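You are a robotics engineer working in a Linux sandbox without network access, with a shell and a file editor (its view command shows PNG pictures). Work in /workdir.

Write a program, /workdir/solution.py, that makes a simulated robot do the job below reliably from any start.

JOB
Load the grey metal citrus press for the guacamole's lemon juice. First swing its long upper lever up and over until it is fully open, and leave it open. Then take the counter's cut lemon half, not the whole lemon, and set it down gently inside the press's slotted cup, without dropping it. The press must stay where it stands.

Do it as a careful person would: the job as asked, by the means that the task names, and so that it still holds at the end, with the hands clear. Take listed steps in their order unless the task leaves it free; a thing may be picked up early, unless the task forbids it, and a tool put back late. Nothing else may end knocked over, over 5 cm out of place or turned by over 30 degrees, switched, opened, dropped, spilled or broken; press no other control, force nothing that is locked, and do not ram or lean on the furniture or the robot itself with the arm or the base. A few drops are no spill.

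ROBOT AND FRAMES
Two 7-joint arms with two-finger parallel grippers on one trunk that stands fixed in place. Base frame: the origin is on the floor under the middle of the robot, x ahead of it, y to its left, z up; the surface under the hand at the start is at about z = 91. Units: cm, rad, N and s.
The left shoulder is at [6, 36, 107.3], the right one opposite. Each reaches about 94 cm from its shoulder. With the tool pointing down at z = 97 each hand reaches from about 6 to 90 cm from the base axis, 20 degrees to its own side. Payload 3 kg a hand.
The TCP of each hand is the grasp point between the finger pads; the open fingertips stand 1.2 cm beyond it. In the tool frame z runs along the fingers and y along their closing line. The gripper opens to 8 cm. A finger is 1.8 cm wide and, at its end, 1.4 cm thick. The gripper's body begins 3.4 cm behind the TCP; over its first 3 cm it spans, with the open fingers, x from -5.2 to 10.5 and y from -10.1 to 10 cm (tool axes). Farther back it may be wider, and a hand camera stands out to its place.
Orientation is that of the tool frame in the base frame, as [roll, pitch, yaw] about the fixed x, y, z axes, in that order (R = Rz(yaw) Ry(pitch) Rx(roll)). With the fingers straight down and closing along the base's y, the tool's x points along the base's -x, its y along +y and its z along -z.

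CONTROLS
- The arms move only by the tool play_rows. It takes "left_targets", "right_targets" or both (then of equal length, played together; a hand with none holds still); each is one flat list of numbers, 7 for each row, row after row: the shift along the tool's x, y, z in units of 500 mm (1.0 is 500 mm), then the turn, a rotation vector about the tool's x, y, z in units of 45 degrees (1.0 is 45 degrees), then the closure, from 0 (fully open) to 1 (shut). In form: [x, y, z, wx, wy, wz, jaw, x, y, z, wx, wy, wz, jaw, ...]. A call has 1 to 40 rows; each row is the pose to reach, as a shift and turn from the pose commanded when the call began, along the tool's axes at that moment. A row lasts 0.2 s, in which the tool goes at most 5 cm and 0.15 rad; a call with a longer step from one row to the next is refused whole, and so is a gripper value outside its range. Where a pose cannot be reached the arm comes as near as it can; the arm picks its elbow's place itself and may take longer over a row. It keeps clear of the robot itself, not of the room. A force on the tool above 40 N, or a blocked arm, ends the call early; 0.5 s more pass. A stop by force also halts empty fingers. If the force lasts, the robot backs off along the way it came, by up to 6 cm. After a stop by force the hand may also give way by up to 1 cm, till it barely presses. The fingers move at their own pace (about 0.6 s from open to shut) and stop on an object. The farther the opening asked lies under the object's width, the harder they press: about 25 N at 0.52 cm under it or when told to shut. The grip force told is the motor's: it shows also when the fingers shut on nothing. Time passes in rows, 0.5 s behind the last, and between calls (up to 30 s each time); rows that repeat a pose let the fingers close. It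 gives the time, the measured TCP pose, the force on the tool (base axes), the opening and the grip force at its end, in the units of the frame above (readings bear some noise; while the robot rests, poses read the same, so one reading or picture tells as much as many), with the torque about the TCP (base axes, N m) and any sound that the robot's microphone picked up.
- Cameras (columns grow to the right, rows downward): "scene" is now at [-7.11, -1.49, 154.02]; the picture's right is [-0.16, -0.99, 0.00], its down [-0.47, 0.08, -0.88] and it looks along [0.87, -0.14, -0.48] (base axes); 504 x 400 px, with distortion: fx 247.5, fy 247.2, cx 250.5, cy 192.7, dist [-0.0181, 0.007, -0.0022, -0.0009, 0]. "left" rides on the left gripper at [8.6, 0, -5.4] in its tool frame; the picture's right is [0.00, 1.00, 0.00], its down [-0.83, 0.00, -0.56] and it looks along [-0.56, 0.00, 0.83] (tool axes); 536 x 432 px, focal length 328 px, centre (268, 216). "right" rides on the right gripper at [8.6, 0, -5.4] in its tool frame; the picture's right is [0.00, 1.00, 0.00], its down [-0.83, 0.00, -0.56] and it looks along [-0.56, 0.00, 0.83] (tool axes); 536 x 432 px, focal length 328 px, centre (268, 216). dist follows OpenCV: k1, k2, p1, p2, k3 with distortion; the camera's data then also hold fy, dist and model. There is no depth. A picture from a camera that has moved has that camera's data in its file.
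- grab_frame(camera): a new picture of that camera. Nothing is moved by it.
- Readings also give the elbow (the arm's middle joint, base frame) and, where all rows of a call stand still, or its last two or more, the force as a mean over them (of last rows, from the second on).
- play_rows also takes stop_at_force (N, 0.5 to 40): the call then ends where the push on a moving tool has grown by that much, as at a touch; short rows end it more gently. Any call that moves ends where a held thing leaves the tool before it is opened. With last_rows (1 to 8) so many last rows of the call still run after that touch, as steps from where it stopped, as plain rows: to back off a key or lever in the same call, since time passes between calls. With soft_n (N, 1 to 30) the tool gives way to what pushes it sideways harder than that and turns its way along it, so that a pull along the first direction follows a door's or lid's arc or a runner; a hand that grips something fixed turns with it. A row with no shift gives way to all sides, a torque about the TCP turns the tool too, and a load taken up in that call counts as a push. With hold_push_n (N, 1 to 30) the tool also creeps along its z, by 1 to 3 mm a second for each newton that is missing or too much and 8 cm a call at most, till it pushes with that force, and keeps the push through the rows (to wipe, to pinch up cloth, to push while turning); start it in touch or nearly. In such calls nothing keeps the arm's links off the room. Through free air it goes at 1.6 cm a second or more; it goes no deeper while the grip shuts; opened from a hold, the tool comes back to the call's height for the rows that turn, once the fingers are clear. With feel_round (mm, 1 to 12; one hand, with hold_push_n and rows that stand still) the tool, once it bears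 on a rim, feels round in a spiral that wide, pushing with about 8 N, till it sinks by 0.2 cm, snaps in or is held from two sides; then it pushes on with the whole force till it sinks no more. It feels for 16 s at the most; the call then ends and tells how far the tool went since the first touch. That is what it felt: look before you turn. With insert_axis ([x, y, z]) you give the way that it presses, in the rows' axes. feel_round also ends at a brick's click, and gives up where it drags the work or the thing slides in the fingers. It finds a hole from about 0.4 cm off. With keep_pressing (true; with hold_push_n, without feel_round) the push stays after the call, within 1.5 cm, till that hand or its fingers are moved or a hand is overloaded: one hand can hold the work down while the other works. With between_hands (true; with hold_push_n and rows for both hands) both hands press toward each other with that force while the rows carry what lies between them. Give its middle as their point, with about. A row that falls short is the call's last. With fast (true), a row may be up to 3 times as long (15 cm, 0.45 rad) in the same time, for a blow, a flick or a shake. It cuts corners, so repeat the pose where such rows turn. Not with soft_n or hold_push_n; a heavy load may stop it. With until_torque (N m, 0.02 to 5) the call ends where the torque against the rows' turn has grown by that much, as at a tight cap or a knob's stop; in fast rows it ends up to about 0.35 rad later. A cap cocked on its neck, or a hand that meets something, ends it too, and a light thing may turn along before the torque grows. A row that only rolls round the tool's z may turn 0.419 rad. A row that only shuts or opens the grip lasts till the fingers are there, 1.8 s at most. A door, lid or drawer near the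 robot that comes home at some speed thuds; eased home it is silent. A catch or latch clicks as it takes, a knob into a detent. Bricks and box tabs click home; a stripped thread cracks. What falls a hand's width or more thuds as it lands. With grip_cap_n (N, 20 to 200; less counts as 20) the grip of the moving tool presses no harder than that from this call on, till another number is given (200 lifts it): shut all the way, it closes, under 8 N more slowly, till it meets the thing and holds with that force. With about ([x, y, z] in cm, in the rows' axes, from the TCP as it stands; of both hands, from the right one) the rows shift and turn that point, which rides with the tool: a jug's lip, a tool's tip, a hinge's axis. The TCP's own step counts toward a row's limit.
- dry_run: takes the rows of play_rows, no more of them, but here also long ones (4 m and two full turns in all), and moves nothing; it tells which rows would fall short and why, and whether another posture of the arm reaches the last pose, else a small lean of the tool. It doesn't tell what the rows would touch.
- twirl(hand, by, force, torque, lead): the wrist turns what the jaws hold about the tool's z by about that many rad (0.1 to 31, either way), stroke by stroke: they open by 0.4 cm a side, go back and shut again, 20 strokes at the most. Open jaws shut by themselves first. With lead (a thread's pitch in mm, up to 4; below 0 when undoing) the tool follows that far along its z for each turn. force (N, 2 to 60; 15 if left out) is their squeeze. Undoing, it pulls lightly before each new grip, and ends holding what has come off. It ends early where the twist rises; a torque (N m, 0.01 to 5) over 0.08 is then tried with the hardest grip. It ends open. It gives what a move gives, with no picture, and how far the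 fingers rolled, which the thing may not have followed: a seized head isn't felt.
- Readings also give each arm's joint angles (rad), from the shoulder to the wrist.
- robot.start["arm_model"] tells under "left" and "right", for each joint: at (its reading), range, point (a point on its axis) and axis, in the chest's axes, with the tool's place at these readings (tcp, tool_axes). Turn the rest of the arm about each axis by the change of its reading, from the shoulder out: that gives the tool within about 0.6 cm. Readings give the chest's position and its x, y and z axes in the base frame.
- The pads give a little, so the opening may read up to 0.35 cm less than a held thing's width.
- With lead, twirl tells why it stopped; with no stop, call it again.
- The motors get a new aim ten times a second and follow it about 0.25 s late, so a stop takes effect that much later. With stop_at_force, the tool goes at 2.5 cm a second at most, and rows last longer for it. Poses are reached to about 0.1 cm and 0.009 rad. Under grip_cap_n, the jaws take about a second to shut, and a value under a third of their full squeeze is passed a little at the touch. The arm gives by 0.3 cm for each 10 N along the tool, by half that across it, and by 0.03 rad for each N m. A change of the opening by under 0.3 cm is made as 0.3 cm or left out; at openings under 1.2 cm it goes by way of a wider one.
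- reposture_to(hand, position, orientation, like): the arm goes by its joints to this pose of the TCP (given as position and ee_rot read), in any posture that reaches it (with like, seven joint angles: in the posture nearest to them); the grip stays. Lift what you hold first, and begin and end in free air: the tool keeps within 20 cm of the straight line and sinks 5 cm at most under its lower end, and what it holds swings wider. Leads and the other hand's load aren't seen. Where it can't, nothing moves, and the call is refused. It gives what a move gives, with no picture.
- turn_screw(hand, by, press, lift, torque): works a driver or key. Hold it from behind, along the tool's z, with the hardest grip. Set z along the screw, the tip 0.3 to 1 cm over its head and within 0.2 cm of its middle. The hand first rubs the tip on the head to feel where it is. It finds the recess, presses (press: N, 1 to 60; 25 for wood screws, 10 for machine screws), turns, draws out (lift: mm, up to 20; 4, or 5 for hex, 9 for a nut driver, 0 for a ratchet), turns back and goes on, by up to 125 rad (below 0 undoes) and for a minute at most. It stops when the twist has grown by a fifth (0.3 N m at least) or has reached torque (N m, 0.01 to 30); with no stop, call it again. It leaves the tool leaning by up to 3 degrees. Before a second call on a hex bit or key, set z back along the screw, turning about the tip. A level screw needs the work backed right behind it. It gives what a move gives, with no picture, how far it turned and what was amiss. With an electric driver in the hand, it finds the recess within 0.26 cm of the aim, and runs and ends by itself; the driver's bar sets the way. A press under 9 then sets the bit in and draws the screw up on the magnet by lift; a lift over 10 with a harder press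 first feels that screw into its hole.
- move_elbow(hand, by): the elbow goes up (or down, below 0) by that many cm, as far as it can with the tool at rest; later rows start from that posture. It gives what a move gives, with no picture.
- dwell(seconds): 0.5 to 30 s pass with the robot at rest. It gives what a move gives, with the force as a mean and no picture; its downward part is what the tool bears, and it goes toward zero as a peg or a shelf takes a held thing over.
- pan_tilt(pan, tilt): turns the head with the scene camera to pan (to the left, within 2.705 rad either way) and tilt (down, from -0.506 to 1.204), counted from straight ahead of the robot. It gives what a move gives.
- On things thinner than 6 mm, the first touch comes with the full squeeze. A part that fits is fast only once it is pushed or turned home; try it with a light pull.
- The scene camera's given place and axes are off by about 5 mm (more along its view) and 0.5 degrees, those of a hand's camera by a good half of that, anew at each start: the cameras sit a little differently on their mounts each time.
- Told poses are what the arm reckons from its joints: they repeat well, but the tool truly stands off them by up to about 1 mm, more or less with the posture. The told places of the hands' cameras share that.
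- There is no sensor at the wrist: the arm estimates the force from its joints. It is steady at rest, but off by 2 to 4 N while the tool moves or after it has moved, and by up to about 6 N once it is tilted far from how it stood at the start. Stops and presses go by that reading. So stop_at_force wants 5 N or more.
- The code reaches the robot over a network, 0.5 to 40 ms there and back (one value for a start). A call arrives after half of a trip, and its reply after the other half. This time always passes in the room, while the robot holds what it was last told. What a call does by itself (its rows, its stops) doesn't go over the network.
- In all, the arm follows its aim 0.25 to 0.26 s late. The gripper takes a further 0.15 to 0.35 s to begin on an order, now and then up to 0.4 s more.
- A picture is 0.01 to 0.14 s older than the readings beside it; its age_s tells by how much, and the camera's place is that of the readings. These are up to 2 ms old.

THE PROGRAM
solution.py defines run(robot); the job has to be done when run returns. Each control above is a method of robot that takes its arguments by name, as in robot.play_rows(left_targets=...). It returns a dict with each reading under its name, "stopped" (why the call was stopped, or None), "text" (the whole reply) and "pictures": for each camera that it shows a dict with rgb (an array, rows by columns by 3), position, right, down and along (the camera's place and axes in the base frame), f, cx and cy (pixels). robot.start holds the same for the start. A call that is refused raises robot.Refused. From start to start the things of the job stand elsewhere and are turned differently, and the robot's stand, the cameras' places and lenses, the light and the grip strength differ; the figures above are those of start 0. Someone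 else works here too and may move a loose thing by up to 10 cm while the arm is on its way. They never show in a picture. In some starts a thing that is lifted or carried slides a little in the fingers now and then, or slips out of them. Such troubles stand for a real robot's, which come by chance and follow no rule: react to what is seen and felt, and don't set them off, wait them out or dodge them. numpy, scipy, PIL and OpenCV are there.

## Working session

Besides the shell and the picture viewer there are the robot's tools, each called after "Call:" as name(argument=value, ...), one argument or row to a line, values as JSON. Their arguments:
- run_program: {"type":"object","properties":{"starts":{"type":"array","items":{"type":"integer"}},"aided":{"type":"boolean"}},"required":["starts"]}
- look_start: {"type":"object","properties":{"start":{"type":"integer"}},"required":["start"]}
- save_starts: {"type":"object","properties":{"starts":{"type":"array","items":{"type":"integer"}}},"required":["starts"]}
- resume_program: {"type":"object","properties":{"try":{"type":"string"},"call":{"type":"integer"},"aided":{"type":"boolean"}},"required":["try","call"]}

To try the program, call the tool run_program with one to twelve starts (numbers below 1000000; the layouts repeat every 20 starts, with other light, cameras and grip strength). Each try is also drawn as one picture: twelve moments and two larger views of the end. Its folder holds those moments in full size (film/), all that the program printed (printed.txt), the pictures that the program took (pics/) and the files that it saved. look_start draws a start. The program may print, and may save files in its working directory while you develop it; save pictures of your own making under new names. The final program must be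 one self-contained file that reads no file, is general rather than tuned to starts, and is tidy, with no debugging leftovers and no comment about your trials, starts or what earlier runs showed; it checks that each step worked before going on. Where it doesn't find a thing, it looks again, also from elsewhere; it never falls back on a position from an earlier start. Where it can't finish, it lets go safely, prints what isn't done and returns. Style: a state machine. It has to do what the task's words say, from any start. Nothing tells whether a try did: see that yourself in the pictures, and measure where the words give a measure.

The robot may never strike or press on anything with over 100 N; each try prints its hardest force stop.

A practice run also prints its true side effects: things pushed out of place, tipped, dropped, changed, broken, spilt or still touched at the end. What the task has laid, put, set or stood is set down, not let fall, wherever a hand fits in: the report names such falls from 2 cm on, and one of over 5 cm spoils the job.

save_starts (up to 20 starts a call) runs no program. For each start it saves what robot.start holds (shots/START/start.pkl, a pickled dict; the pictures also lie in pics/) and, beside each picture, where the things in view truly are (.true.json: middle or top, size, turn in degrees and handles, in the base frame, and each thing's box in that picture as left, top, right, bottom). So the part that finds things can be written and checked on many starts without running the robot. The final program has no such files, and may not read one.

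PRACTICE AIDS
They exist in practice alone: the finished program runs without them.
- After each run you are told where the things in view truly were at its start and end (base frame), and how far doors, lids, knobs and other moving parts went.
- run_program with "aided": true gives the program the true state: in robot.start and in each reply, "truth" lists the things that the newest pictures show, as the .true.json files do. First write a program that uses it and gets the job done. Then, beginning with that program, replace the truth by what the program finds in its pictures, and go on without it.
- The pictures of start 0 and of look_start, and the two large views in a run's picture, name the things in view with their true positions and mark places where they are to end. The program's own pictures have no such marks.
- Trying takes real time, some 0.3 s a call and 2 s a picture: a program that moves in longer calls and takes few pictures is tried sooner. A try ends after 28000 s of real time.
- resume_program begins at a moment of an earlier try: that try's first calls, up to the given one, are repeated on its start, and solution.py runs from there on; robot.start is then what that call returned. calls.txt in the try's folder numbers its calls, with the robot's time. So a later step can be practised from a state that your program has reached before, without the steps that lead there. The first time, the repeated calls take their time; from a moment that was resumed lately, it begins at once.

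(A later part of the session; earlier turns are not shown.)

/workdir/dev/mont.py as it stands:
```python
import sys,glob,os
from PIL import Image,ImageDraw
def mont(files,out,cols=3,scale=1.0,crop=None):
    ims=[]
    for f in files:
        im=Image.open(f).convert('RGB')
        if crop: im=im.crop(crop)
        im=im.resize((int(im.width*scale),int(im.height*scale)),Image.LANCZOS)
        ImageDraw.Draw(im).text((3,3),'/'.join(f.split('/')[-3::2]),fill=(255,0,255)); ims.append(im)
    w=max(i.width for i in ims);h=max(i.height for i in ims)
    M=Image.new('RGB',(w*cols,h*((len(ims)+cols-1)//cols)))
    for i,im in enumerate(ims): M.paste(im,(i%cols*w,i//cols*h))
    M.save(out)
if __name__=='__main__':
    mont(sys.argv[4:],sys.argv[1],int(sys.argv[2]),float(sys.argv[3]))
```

Call:
run_program(
  starts=[0,4,7,9,12,18],
  aided=true,
)

```text
start 0: the program ran to its end; ended at 49 s after 28 calls; force stops 0; side effects: none; picture: runs/010_start0/film.png
truly, at the start (base frame, cm): citrus press lever middle [82.4, -1.6, 99.4], turned to 143.0 degrees (shut 143.0, open 0.0); lemon half middle [57.8, 3.7, 92.6]; peeled avocado half middle [71.9, -23.5, 95.0]; peeled avocado half middle [67.4, -26.4, 92.9]; green chilli piece middle [73.3, -28.6, 95.4]; tomato piece middle [74.0, -29.0, 96.0]; tomato piece middle [73.7, -27.6, 95.4]; tomato piece middle [74.5, -26.2, 95.5]; tomato piece middle [73.3, -30.1, 95.4]; peeled avocado half middle [70.8, -19.7, 92.9]; green chilli piece middle [74.6, -30.7, 96.0]; tomato piece middle [75.6, -29.8, 96.3]; tomato piece middle [75.4, -27.7, 95.8]; avocado chunk middle [71.7, -27.9, 93.7]; tomato piece middle [76.6, -28.4, 96.2]; tomato piece middle [76.0, -31.3, 96.5]
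truly, at the end (base frame, cm): citrus press lever middle [78.3, -9.5, 104.0], turned to -0.0 degrees (shut 143.0, open 0.0); lemon half middle [57.8, 3.7, 92.6]; citrus press cup top [81.3, -3.7, 93.6], turned -118.0 degrees; potato masher middle [58.0, 32.0, 94.0], turned 95.0 degrees; slotted strainer middle [82.3, -2.3, 96.2], turned -118.0 degrees; peeled avocado half middle [70.8, -19.7, 92.9]; citrus press middle [84.2, 1.8, 96.0], turned -118.0 degrees; fork middle [66.5, 31.0, 92.1], turned 88.0 degrees; peeled avocado half middle [71.9, -23.5, 95.0]; peeled avocado half middle [67.4, -26.4, 92.9]; peeled avocado half middle [77.2, -19.9, 92.9]; tomato piece middle [76.9, -22.7, 95.3]; pepper mill head middle [30.0, -50.0, 105.3], turned to 0.0 degrees (shut 0.0, open 360.0); tomato piece middle [75.9, -24.9, 95.1]; clear food tub middle [74.2, -26.0, 94.6], turned -90.0 degrees; tomato piece middle [79.1, -22.3, 95.3]
truly, parts that move: citrus press lever turns from 143 (shut) to 0 (open) degrees: 143 at the start, -0 to 143 on the way, -0 at the end; pepper mill head turns from 0 (shut) to 360 (open) degrees: 0 at the start, 0 to 0 on the way, 0 at the end
sA [0.19 0.45 0.12 1.48 0.77 0.9  0.94] ([80.0, -6.2, 100.2], [-0.89, 0.45, 0.0], 143.0) [57.8, 3.7, 92.6]
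sB [ 0.33  0.42  0.19  1.58 -0.79  0.55 -1.99] ([80.0, -6.2, 100.2], [-0.89, 0.45, 0.0], 143.0) [57.8, 3.7, 92.6]
sC [ 0.52  0.44  0.05  1.5  -0.82  0.88 -1.03] ([80.0, -6.2, 100.2], [-0.89, 0.45, 0.0], 143.0) [57.8, 3.7, 92.6]
sF [-0.04  0.62  0.39  1.7  -0.3   0.01 -1.41] ([80.0, -6.2, 100.2], [-0.89, 0.45, 0.0], 143.0) [57.8, 3.7, 92.6]
oF [ 0.65  0.54 -0.09  1.46 -1.43  0.08 -2.09] ([80.0, -6.2, 100.2], [-0.89, 0.46, 0.0], -0.0) [57.8, 3.7, 92.6]
oB [ 0.5   0.37 -0.02  1.64 -0.74  0.47 -1.98] ([80.0, -6.2, 100.2], [-0.89, 0.46, 0.0], -0.0) [57.8, 3.7, 92.6]
oC [ 0.72  0.44 -0.19  1.5  -0.7   0.83 -1.08] ([80.0, -6.2, 100.2], [-0.89, 0.46, 0.0], -0.0) [57.8, 3.7, 92.6]
o [ 0.72  0.44 -0.19  1.5  -0.7   0.83 -1.08] ([80.0, -6.2, 100.2], [-0.89, 0.46, 0.0], -0.0) [57.8, 3.7, 92.6]
o [ 0.72  0.44 -0.19  1.5  -0.7   0.83 -1.08] ([80.0, -6.2, 100.2], [-0.89, 0.46, 0.0], -0.0) [57.8, 3.7, 92.6]
lA [ 0.83 -0.26 -0.07  2.33 -0.92  0.83 -1.25] ([80.0, -6.2, 100.2], [-0.89, 0.46, 0.0], -0.0) [57.8, 3.7, 92.6]
lB [ 0.76 -0.04 -0.14  2.38 -1.22  0.44 -1.3 ] ([80.0, -6.2, 100.2], [-0.89, 0.46, 0.0], -0.0) [57.8, 3.7, 92.6]

start 4: the program ran to its end; ended at 47 s after 28 calls; force stops 0; side effects: none; picture: runs/010_start4/film.png
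truly, at the start (base frame, cm): citrus press lever middle [82.4, -1.5, 99.4], turned to 143.0 degrees (shut 143.0, open 0.0); lemon half middle [69.1, 11.8, 92.6]; potato masher middle [58.0, 32.0, 94.0], turned 95.0 degrees; fork middle [66.5, 31.0, 92.1], turned 88.0 degrees
truly, at the end (base frame, cm): citrus press lever middle [78.3, -9.5, 104.0], turned to -0.0 degrees (shut 143.0, open 0.0); lemon half middle [69.1, 11.8, 92.6]; citrus press cup top [81.4, -3.7, 93.6], turned -118.0 degrees; potato masher middle [58.0, 32.0, 94.0], turned 95.0 degrees; slotted strainer middle [82.3, -2.3, 96.2], turned -118.0 degrees; citrus press middle [84.3, 1.8, 96.0], turned -118.0 degrees; fork middle [66.5, 31.0, 92.1], turned 88.0 degrees; peeled avocado half middle [70.8, -19.7, 92.9]; peeled avocado half middle [77.2, -19.8, 92.9]; peeled avocado half middle [71.9, -23.5, 95.0]; tablespoon middle [82.6, -21.5, 97.2], turned 169.0 degrees; tomato piece middle [76.9, -22.7, 95.3]; pepper mill head middle [30.0, -50.0, 105.3], turned to 0.0 degrees (shut 0.0, open 360.0); tomato piece middle [79.1, -22.3, 95.3]; tomato piece middle [77.3, -24.3, 95.2]; avocado chunk middle [78.9, -23.4, 93.7]
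truly, parts that move: citrus press lever turns from 143 (shut) to 0 (open) degrees: 143 at the start, -0 to 143 on the way, -0 at the end; pepper mill head turns from 0 (shut) to 360 (open) degrees: 0 at the start, 0 to 0 on the way, 0 at the end
sA [0.12 0.45 0.2  1.49 0.73 0.88 0.96] ([80.0, -6.2, 100.2], [-0.89, 0.45, 0.0], 143.0) [69.1, 11.8, 92.6]
sB [ 0.27  0.42  0.26  1.57 -0.84  0.57 -1.97] ([80.0, -6.2, 100.2], [-0.89, 0.45, 0.0], 143.0) [69.1, 11.8, 92.6]
sC [ 0.47  0.44  0.12  1.49 -0.86  0.89 -1.  ] ([80.0, -6.2, 100.2], [-0.89, 0.45, 0.0], 143.0) [69.1, 11.8, 92.6]
sF [-0.07  0.63  0.41  1.69 -0.38  0.01 -1.35] ([80.0, -6.2, 100.2], [-0.89, 0.45, 0.0], 143.0) [69.1, 11.8, 92.6]
oF [ 0.57  0.54  0.02  1.46 -1.48  0.12 -2.09] ([80.0, -6.2, 100.2], [-0.88, 0.47, 0.0], -0.0) [69.1, 11.8, 92.6]
oB [ 0.42  0.37  0.08  1.64 -0.78  0.49 -1.96] ([80.0, -6.2, 100.2], [-0.88, 0.47, 0.0], -0.0) [69.1, 11.8, 92.6]
oC [ 0.61  0.44 -0.05  1.5  -0.78  0.86 -1.04] ([80.0, -6.2, 100.2], [-0.88, 0.47, 0.0], -0.0) [69.1, 11.8, 92.6]
o [ 0.61  0.44 -0.05  1.5  -0.78  0.86 -1.04] ([80.0, -6.2, 100.2], [-0.88, 0.47, 0.0], -0.0) [69.1, 11.8, 92.6]
o [ 0.61  0.44 -0.05  1.5  -0.78  0.86 -1.04] ([80.0, -6.2, 100.2], [-0.88, 0.47, 0.0], -0.0) [69.1, 11.8, 92.6]
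lA [ 0.58 -0.07 -0.04  2.13 -0.9   0.81 -1.29] ([80.0, -6.2, 100.2], [-0.88, 0.47, 0.0], -0.0) [69.1, 11.8, 92.6]
lB [ 0.52  0.13 -0.09  2.18 -1.13  0.44 -1.39] ([80.0, -6.2, 100.2], [-0.88, 0.47, 0.0], -0.0) [69.1, 11.8, 92.6]

start 7: the program ran to its end; ended at 47 s after 28 calls; force stops 0; side effects: none; picture: runs/010_start7/film.png
truly, at the start (base frame, cm): citrus press lever middle [82.4, -1.5, 99.4], turned to 143.0 degrees (shut 143.0, open 0.0); lemon half middle [58.4, 13.6, 92.6]; potato masher middle [58.0, 32.0, 94.0], turned 95.0 degrees; fork middle [66.5, 31.0, 92.1], turned 88.0 degrees
truly, at the end (base frame, cm): citrus press lever middle [78.2, -9.5, 104.0], turned to -0.0 degrees (shut 143.0, open 0.0); lemon half middle [58.4, 13.6, 92.6]; citrus press cup top [81.4, -3.7, 93.6], turned -119.0 degrees; potato masher middle [58.0, 32.0, 94.0], turned 95.0 degrees; fork middle [66.5, 31.0, 92.1], turned 88.0 degrees; slotted strainer middle [82.3, -2.3, 96.2], turned -119.0 degrees; citrus press middle [84.4, 1.8, 96.0], turned -119.0 degrees; pepper mill head middle [30.0, -50.0, 105.3], turned to 0.0 degrees (shut 0.0, open 360.0); peeled avocado half middle [70.8, -19.7, 92.9]; peeled avocado half middle [71.9, -23.5, 95.0]; peeled avocado half middle [77.2, -19.8, 92.9]; peeled avocado half middle [67.4, -26.4, 92.9]; tomato piece middle [76.9, -22.7, 95.3]; plastic board middle [84.0, 43.0, 91.5], turned -90.0 degrees; tablespoon middle [82.6, -21.5, 97.2], turned 169.0 degrees
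truly, parts that move: citrus press lever turns from 143 (shut) to 0 (open) degrees: 143 at the start, -0 to 143 on the way, -0 at the end; pepper mill head turns from 0 (shut) to 360 (open) degrees: 0 at the start, 0 to 0 on the way, 0 at the end
sA [0.14 0.45 0.18 1.49 0.75 0.88 0.95] ([80.0, -6.2, 100.2], [-0.89, 0.45, 0.0], 143.0) [58.4, 13.6, 92.6]
sB [ 0.29  0.42  0.24  1.57 -0.83  0.56 -1.97] ([80.0, -6.2, 100.2], [-0.89, 0.45, 0.0], 143.0) [58.4, 13.6, 92.6]
sC [ 0.48  0.44  0.1   1.49 -0.84  0.89 -1.02] ([80.0, -6.2, 100.2], [-0.89, 0.45, 0.0], 143.0) [58.4, 13.6, 92.6]
sF [-0.06  0.62  0.4   1.69 -0.35  0.01 -1.37] ([80.0, -6.2, 100.2], [-0.89, 0.45, 0.0], 143.0) [58.4, 13.6, 92.6]
oF [ 0.6   0.54 -0.02  1.46 -1.47  0.1  -2.08] ([80.0, -6.2, 100.2], [-0.88, 0.48, 0.0], -0.0) [58.4, 13.6, 92.6]
oB [ 0.45  0.37  0.04  1.64 -0.76  0.48 -1.97] ([80.0, -6.2, 100.2], [-0.88, 0.48, 0.0], -0.0) [58.4, 13.6, 92.6]
oC [ 0.64  0.44 -0.08  1.5  -0.76  0.85 -1.05] ([80.0, -6.2, 100.2], [-0.88, 0.48, 0.0], -0.0) [58.4, 13.6, 92.6]
o [ 0.64  0.44 -0.08  1.5  -0.76  0.85 -1.05] ([80.0, -6.2, 100.2], [-0.88, 0.48, 0.0], -0.0) [58.4, 13.6, 92.6]
o [ 0.64  0.44 -0.08  1.5  -0.76  0.85 -1.05] ([80.0, -6.2, 100.2], [-0.88, 0.48, 0.0], -0.0) [58.4, 13.6, 92.6]
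lA [ 0.72 -0.38 -0.08  2.44 -0.93  0.87 -1.23] ([80.0, -6.2, 100.2], [-0.88, 0.48, 0.0], -0.0) [58.4, 13.6, 92.6]
lB [ 0.64 -0.16 -0.16  2.5  -1.26  0.46 -1.26] ([80.0, -6.2, 100.2], [-0.88, 0.48, 0.0], -0.0) [58.4, 13.6, 92.6]

start 9: the program ran to its end; ended at 46 s after 28 calls; force stops 0; side effects: none; picture: runs/010_start9/film.png
truly, at the start (base frame, cm): citrus press lever middle [82.4, -6.5, 99.4], turned to 143.0 degrees (shut 143.0, open 0.0); lemon half middle [63.2, -7.8, 92.6]; peeled avocado half middle [71.9, -28.5, 95.0]
truly, at the end (base frame, cm): citrus press lever middle [78.2, -14.5, 104.0], turned to -0.0 degrees (shut 143.0, open 0.0); lemon half middle [63.2, -7.8, 92.6]; citrus press cup top [81.4, -8.7, 93.6], turned -118.0 degrees; peeled avocado half middle [70.8, -24.7, 92.9]; slotted strainer middle [82.3, -7.3, 96.2], turned -118.0 degrees; citrus press middle [84.3, -3.2, 96.0], turned -118.0 degrees; peeled avocado half middle [71.9, -28.5, 95.0]; peeled avocado half middle [67.4, -31.4, 92.9]; peeled avocado half middle [77.2, -24.8, 92.9]; tomato piece middle [76.9, -27.7, 95.3]; tomato piece middle [76.0, -29.9, 95.1]; tomato piece middle [79.1, -27.3, 95.3]; tomato piece middle [74.5, -31.2, 95.5]; clear food tub middle [74.2, -30.9, 94.6], turned -90.0 degrees; tomato piece middle [77.3, -29.3, 95.2]; tablespoon middle [82.6, -26.5, 97.2], turned 169.0 degrees
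truly, parts that move: citrus press lever turns from 143 (shut) to 0 (open) degrees: 143 at the start, -0 to 143 on the way, -0 at the end; pepper mill head turns from 0 (shut) to 360 (open) degrees: 0 at the start, 0 to 0 on the way, 0 at the end
sA [0.2  0.54 0.19 1.37 0.7  0.91 0.99] ([80.0, -11.2, 100.2], [-0.89, 0.45, 0.0], 143.0) [63.2, -7.8, 92.6]
sB [ 0.34  0.5   0.25  1.46 -0.83  0.6  -2.  ] ([80.0, -11.2, 100.2], [-0.89, 0.45, 0.0], 143.0) [63.2, -7.8, 92.6]
sC [ 0.55  0.52  0.09  1.37 -0.83  0.92 -1.04] ([80.0, -11.2, 100.2], [-0.89, 0.45, 0.0], 143.0) [63.2, -7.8, 92.6]
sF [ 0.08  0.66  0.31  1.6  -0.44  0.05 -1.21] ([80.0, -11.2, 100.2], [-0.89, 0.45, 0.0], 143.0) [63.2, -7.8, 92.6]
oF [ 0.57  0.64  0.13  1.32 -1.39  0.21 -2.21] ([80.0, -11.2, 100.2], [-0.88, 0.47, 0.0], -0.0) [63.2, -7.8, 92.6]
oB [ 0.4   0.45  0.17  1.52 -0.8   0.53 -1.98] ([80.0, -11.2, 100.2], [-0.88, 0.47, 0.0], -0.0) [63.2, -7.8, 92.6]
oC [ 0.61  0.52  0.03  1.37 -0.79  0.91 -1.07] ([80.0, -11.2, 100.2], [-0.88, 0.47, 0.0], -0.0) [63.2, -7.8, 92.6]
o [ 0.61  0.52  0.03  1.37 -0.79  0.91 -1.07] ([80.0, -11.2, 100.2], [-0.88, 0.47, 0.0], -0.0) [63.2, -7.8, 92.6]
o [ 0.61  0.52  0.03  1.37 -0.79  0.91 -1.07] ([80.0, -11.2, 100.2], [-0.88, 0.47, 0.0], -0.0) [63.2, -7.8, 92.6]
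lA [ 0.68  0.06  0.14  1.98 -0.89  0.82 -1.33] ([80.0, -11.2, 100.2], [-0.88, 0.47, 0.0], -0.0) [63.2, -7.8, 92.6]
lB [ 0.62  0.25  0.1   2.02 -1.1   0.49 -1.45] ([80.0, -11.2, 100.2], [-0.88, 0.47, 0.0], -0.0) [63.2, -7.8, 92.6]

start 12: the program ran to its end; ended at 47 s after 28 calls; force stops 0; side effects: none; picture: runs/010_start12/film.png
truly, at the start (base frame, cm): citrus press lever middle [82.4, -1.5, 99.4], turned to 143.0 degrees (shut 143.0, open 0.0); lemon half middle [76.9, 18.6, 92.6]; citrus press cup top [81.3, -3.7, 93.6], turned -117.0 degrees; potato masher middle [58.0, 32.0, 94.0], turned 95.0 degrees; fork middle [66.5, 31.0, 92.1], turned 88.0 degrees
truly, at the end (base frame, cm): citrus press lever middle [78.2, -9.5, 104.0], turned to -0.0 degrees (shut 143.0, open 0.0); lemon half middle [76.9, 18.6, 92.6]; citrus press cup top [81.4, -3.7, 93.6], turned -118.0 degrees; potato masher middle [58.0, 32.0, 94.0], turned 95.0 degrees; fork middle [66.5, 31.0, 92.1], turned 88.0 degrees; citrus press middle [84.3, 1.8, 96.0], turned -118.0 degrees; slotted strainer middle [82.3, -2.3, 96.2], turned -118.0 degrees; plastic board middle [84.0, 43.0, 91.5], turned -90.0 degrees; pepper mill head middle [30.0, -50.0, 105.3], turned to 0.0 degrees (shut 0.0, open 360.0); peeled avocado half middle [70.8, -19.7, 92.9]; peeled avocado half middle [77.2, -19.8, 92.9]; tablespoon middle [82.6, -21.5, 97.2], turned 169.0 degrees; lemon middle [90.0, 52.0, 94.9], turned -60.0 degrees; tomato piece middle [79.1, -22.3, 95.3]; tomato piece middle [76.9, -22.7, 95.3]; peeled avocado half middle [71.9, -23.5, 95.0]
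truly, parts that move: citrus press lever turns from 143 (shut) to 0 (open) degrees: 143 at the start, -0 to 143 on the way, -0 at the end; pepper mill head turns from 0 (shut) to 360 (open) degrees: 0 at the start, 0 to 0 on the way, 0 at the end
sA [0.15 0.46 0.18 1.49 0.75 0.89 0.95] ([80.0, -6.2, 100.2], [-0.89, 0.45, 0.0], 143.0) [76.9, 18.6, 92.6]
sB [ 0.29  0.42  0.24  1.58 -0.83  0.56 -1.98] ([80.0, -6.2, 100.2], [-0.89, 0.45, 0.0], 143.0) [76.9, 18.6, 92.6]
sC [ 0.49  0.44  0.1   1.49 -0.84  0.89 -1.01] ([80.0, -6.2, 100.2], [-0.89, 0.45, 0.0], 143.0) [76.9, 18.6, 92.6]
sF [-0.06  0.63  0.4   1.69 -0.35  0.01 -1.37] ([80.0, -6.2, 100.2], [-0.89, 0.45, 0.0], 143.0) [76.9, 18.6, 92.6]
oF [ 0.61  0.54 -0.03  1.46 -1.46  0.1  -2.09] ([80.0, -6.2, 100.2], [-0.88, 0.47, 0.0], -0.0) [76.9, 18.6, 92.6]
oB [ 0.46  0.37  0.04  1.64 -0.76  0.48 -1.98] ([80.0, -6.2, 100.2], [-0.88, 0.47, 0.0], -0.0) [76.9, 18.6, 92.6]
oC [ 0.65  0.44 -0.09  1.5  -0.75  0.86 -1.06] ([80.0, -6.2, 100.2], [-0.88, 0.47, 0.0], -0.0) [76.9, 18.6, 92.6]
o [ 0.65  0.44 -0.09  1.5  -0.75  0.86 -1.06] ([80.0, -6.2, 100.2], [-0.88, 0.47, 0.0], -0.0) [76.9, 18.6, 92.6]
o [ 0.65  0.44 -0.09  1.5  -0.75  0.86 -1.06] ([80.0, -6.2, 100.2], [-0.88, 0.47, 0.0], -0.0) [76.9, 18.6, 92.6]
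lA [ 0.53  0.09 -0.14  1.95 -0.86  0.81 -1.35] ([80.0, -6.2, 100.2], [-0.88, 0.47, 0.0], -0.0) [76.9, 18.6, 92.6]
lB [ 0.45  0.27 -0.16  2.   -1.    0.44 -1.51] ([80.0, -6.2, 100.2], [-0.88, 0.47, 0.0], -0.0) [76.9, 18.6, 92.6]

start 18: the program ran to its end; ended at 48 s after 28 calls; force stops 0; side effects: none; picture: runs/010_start18/film.png
truly, at the start (base frame, cm): citrus press lever middle [82.4, -1.6, 99.4], turned to 143.0 degrees (shut 143.0, open 0.0); lemon half middle [67.2, -5.3, 92.6]; citrus press cup top [81.3, -3.7, 93.6], turned -117.0 degrees; tomato piece middle [74.0, -29.0, 96.0]; green chilli piece middle [74.6, -30.7, 96.0]; tomato piece middle [73.3, -30.1, 95.4]; green chilli piece middle [73.3, -28.6, 95.4]; tomato piece middle [75.6, -29.8, 96.3]; tomato piece middle [76.0, -31.3, 96.5]; peeled avocado half middle [67.4, -26.4, 92.9]; peeled avocado half middle [71.9, -23.5, 95.0]; tomato piece middle [73.7, -27.6, 95.4]; potato masher middle [58.0, 32.0, 94.0], turned 95.0 degrees; tomato piece middle [74.5, -26.2, 95.5]; tomato piece middle [75.4, -27.7, 95.8]; tomato piece middle [76.6, -28.4, 96.2]
truly, at the end (base frame, cm): citrus press lever middle [78.2, -9.5, 104.0], turned to -0.0 degrees (shut 143.0, open 0.0); lemon half middle [67.2, -5.3, 92.6]; citrus press cup top [81.4, -3.7, 93.6], turned -118.0 degrees; peeled avocado half middle [70.8, -19.7, 92.9]; slotted strainer middle [82.3, -2.3, 96.2], turned -118.0 degrees; peeled avocado half middle [71.9, -23.5, 95.0]; citrus press middle [84.3, 1.8, 96.0], turned -118.0 degrees; peeled avocado half middle [77.2, -19.9, 92.9]; peeled avocado half middle [67.4, -26.4, 92.9]; tomato piece middle [76.9, -22.7, 95.3]; tomato piece middle [75.9,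 -24.9, 95.1]; tablespoon middle [82.6, -21.5, 97.2], turned 169.0 degrees; tomato piece middle [74.5, -26.2, 95.5]; tomato piece middle [77.3, -24.3, 95.2]; clear food tub middle [74.2, -26.0, 94.6], turned -90.0 degrees; avocado chunk middle [71.7, -27.9, 93.7]
truly, parts that move: citrus press lever turns from 143 (shut) to 0 (open) degrees: 143 at the start, -0 to 143 on the way, -0 at the end
sA [0.14 0.45 0.19 1.49 0.74 0.89 0.96] ([80.0, -6.2, 100.2], [-0.89, 0.45, 0.0], 143.0) [67.2, -5.3, 92.6]
sB [ 0.28  0.42  0.25  1.57 -0.83  0.56 -1.97] ([80.0, -6.2, 100.2], [-0.89, 0.45, 0.0], 143.0) [67.2, -5.3, 92.6]
sC [ 0.48  0.44  0.11  1.5  -0.85  0.89 -1.02] ([80.0, -6.2, 100.2], [-0.89, 0.45, 0.0], 143.0) [67.2, -5.3, 92.6]
sF [-0.06  0.62  0.41  1.69 -0.36  0.02 -1.36] ([80.0, -6.2, 100.2], [-0.89, 0.45, 0.0], 143.0) [67.2, -5.3, 92.6]
oF [ 0.59  0.54  0.    1.46 -1.46  0.1  -2.09] ([80.0, -6.2, 100.2], [-0.88, 0.47, 0.0], -0.0) [67.2, -5.3, 92.6]
oB [ 0.44  0.37  0.06  1.64 -0.77  0.48 -1.97] ([80.0, -6.2, 100.2], [-0.88, 0.47, 0.0], -0.0) [67.2, -5.3, 92.6]
oC [ 0.63  0.43 -0.07  1.51 -0.77  0.85 -1.04] ([80.0, -6.2, 100.2], [-0.88, 0.47, 0.0], -0.0) [67.2, -5.3, 92.6]
o [ 0.63  0.43 -0.07  1.51 -0.77  0.85 -1.04] ([80.0, -6.2, 100.2], [-0.88, 0.47, 0.0], -0.0) [67.2, -5.3, 92.6]
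o [ 0.63  0.43 -0.07  1.51 -0.77  0.85 -1.04] ([80.0, -6.2, 100.2], [-0.88, 0.47, 0.0], -0.0) [67.2, -5.3, 92.6]
lA [ 0.71  0.11  0.05  1.91 -0.88  0.83 -1.34] ([80.0, -6.2, 100.2], [-0.88, 0.47, 0.0], -0.0) [67.2, -5.3, 92.6]
lB [ 0.63  0.29  0.02  1.96 -1.05  0.47 -1.49] ([80.0, -6.2, 100.2], [-0.88, 0.47, 0.0], -0.0) [67.2, -5.3, 92.6]
```

```bash
cd /workdir; ls runs/010_start4 runs/010_start4/pics | tr '\n' ' '; f=""; for s in 4 7 9 18; do for p in $(ls runs/010_start$s/pics/*_left.png | sed -n '2p;3p;4p;5p'); do f="$f $p"; done; done; python3 dev/mont.py /tmp/m.png 4 0.75 $f;  f=""; for s in 4 7 9 18; do for p in $(ls runs/010_start$s/pics/*_left.png | sed -n '7p;8p;9p;10p'); do f="$f $p"; done; done; python3 dev/mont.py /tmp/m2.png 4 0.75 $f
```

```text
runs/010_start4: calls.txt film film.png log.json pics printed.txt solution.py  runs/010_start4/pics: 000_left.json 000_left.png 000_right.json 000_right.png 000_scene.json 000_scene.png 004_left.json 004_left.png 008_left.json 008_left.png 010_left.json 010_left.png 012_left.json 012_left.png 022_left.json 022_left.png 026_left.json 026_left.png 028_left.json 028_left.png 029_right.json 029_right.png 030_scene.json 030_scene.png 032_left.json 032_left.png 034_left.json 034_left.png 
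```

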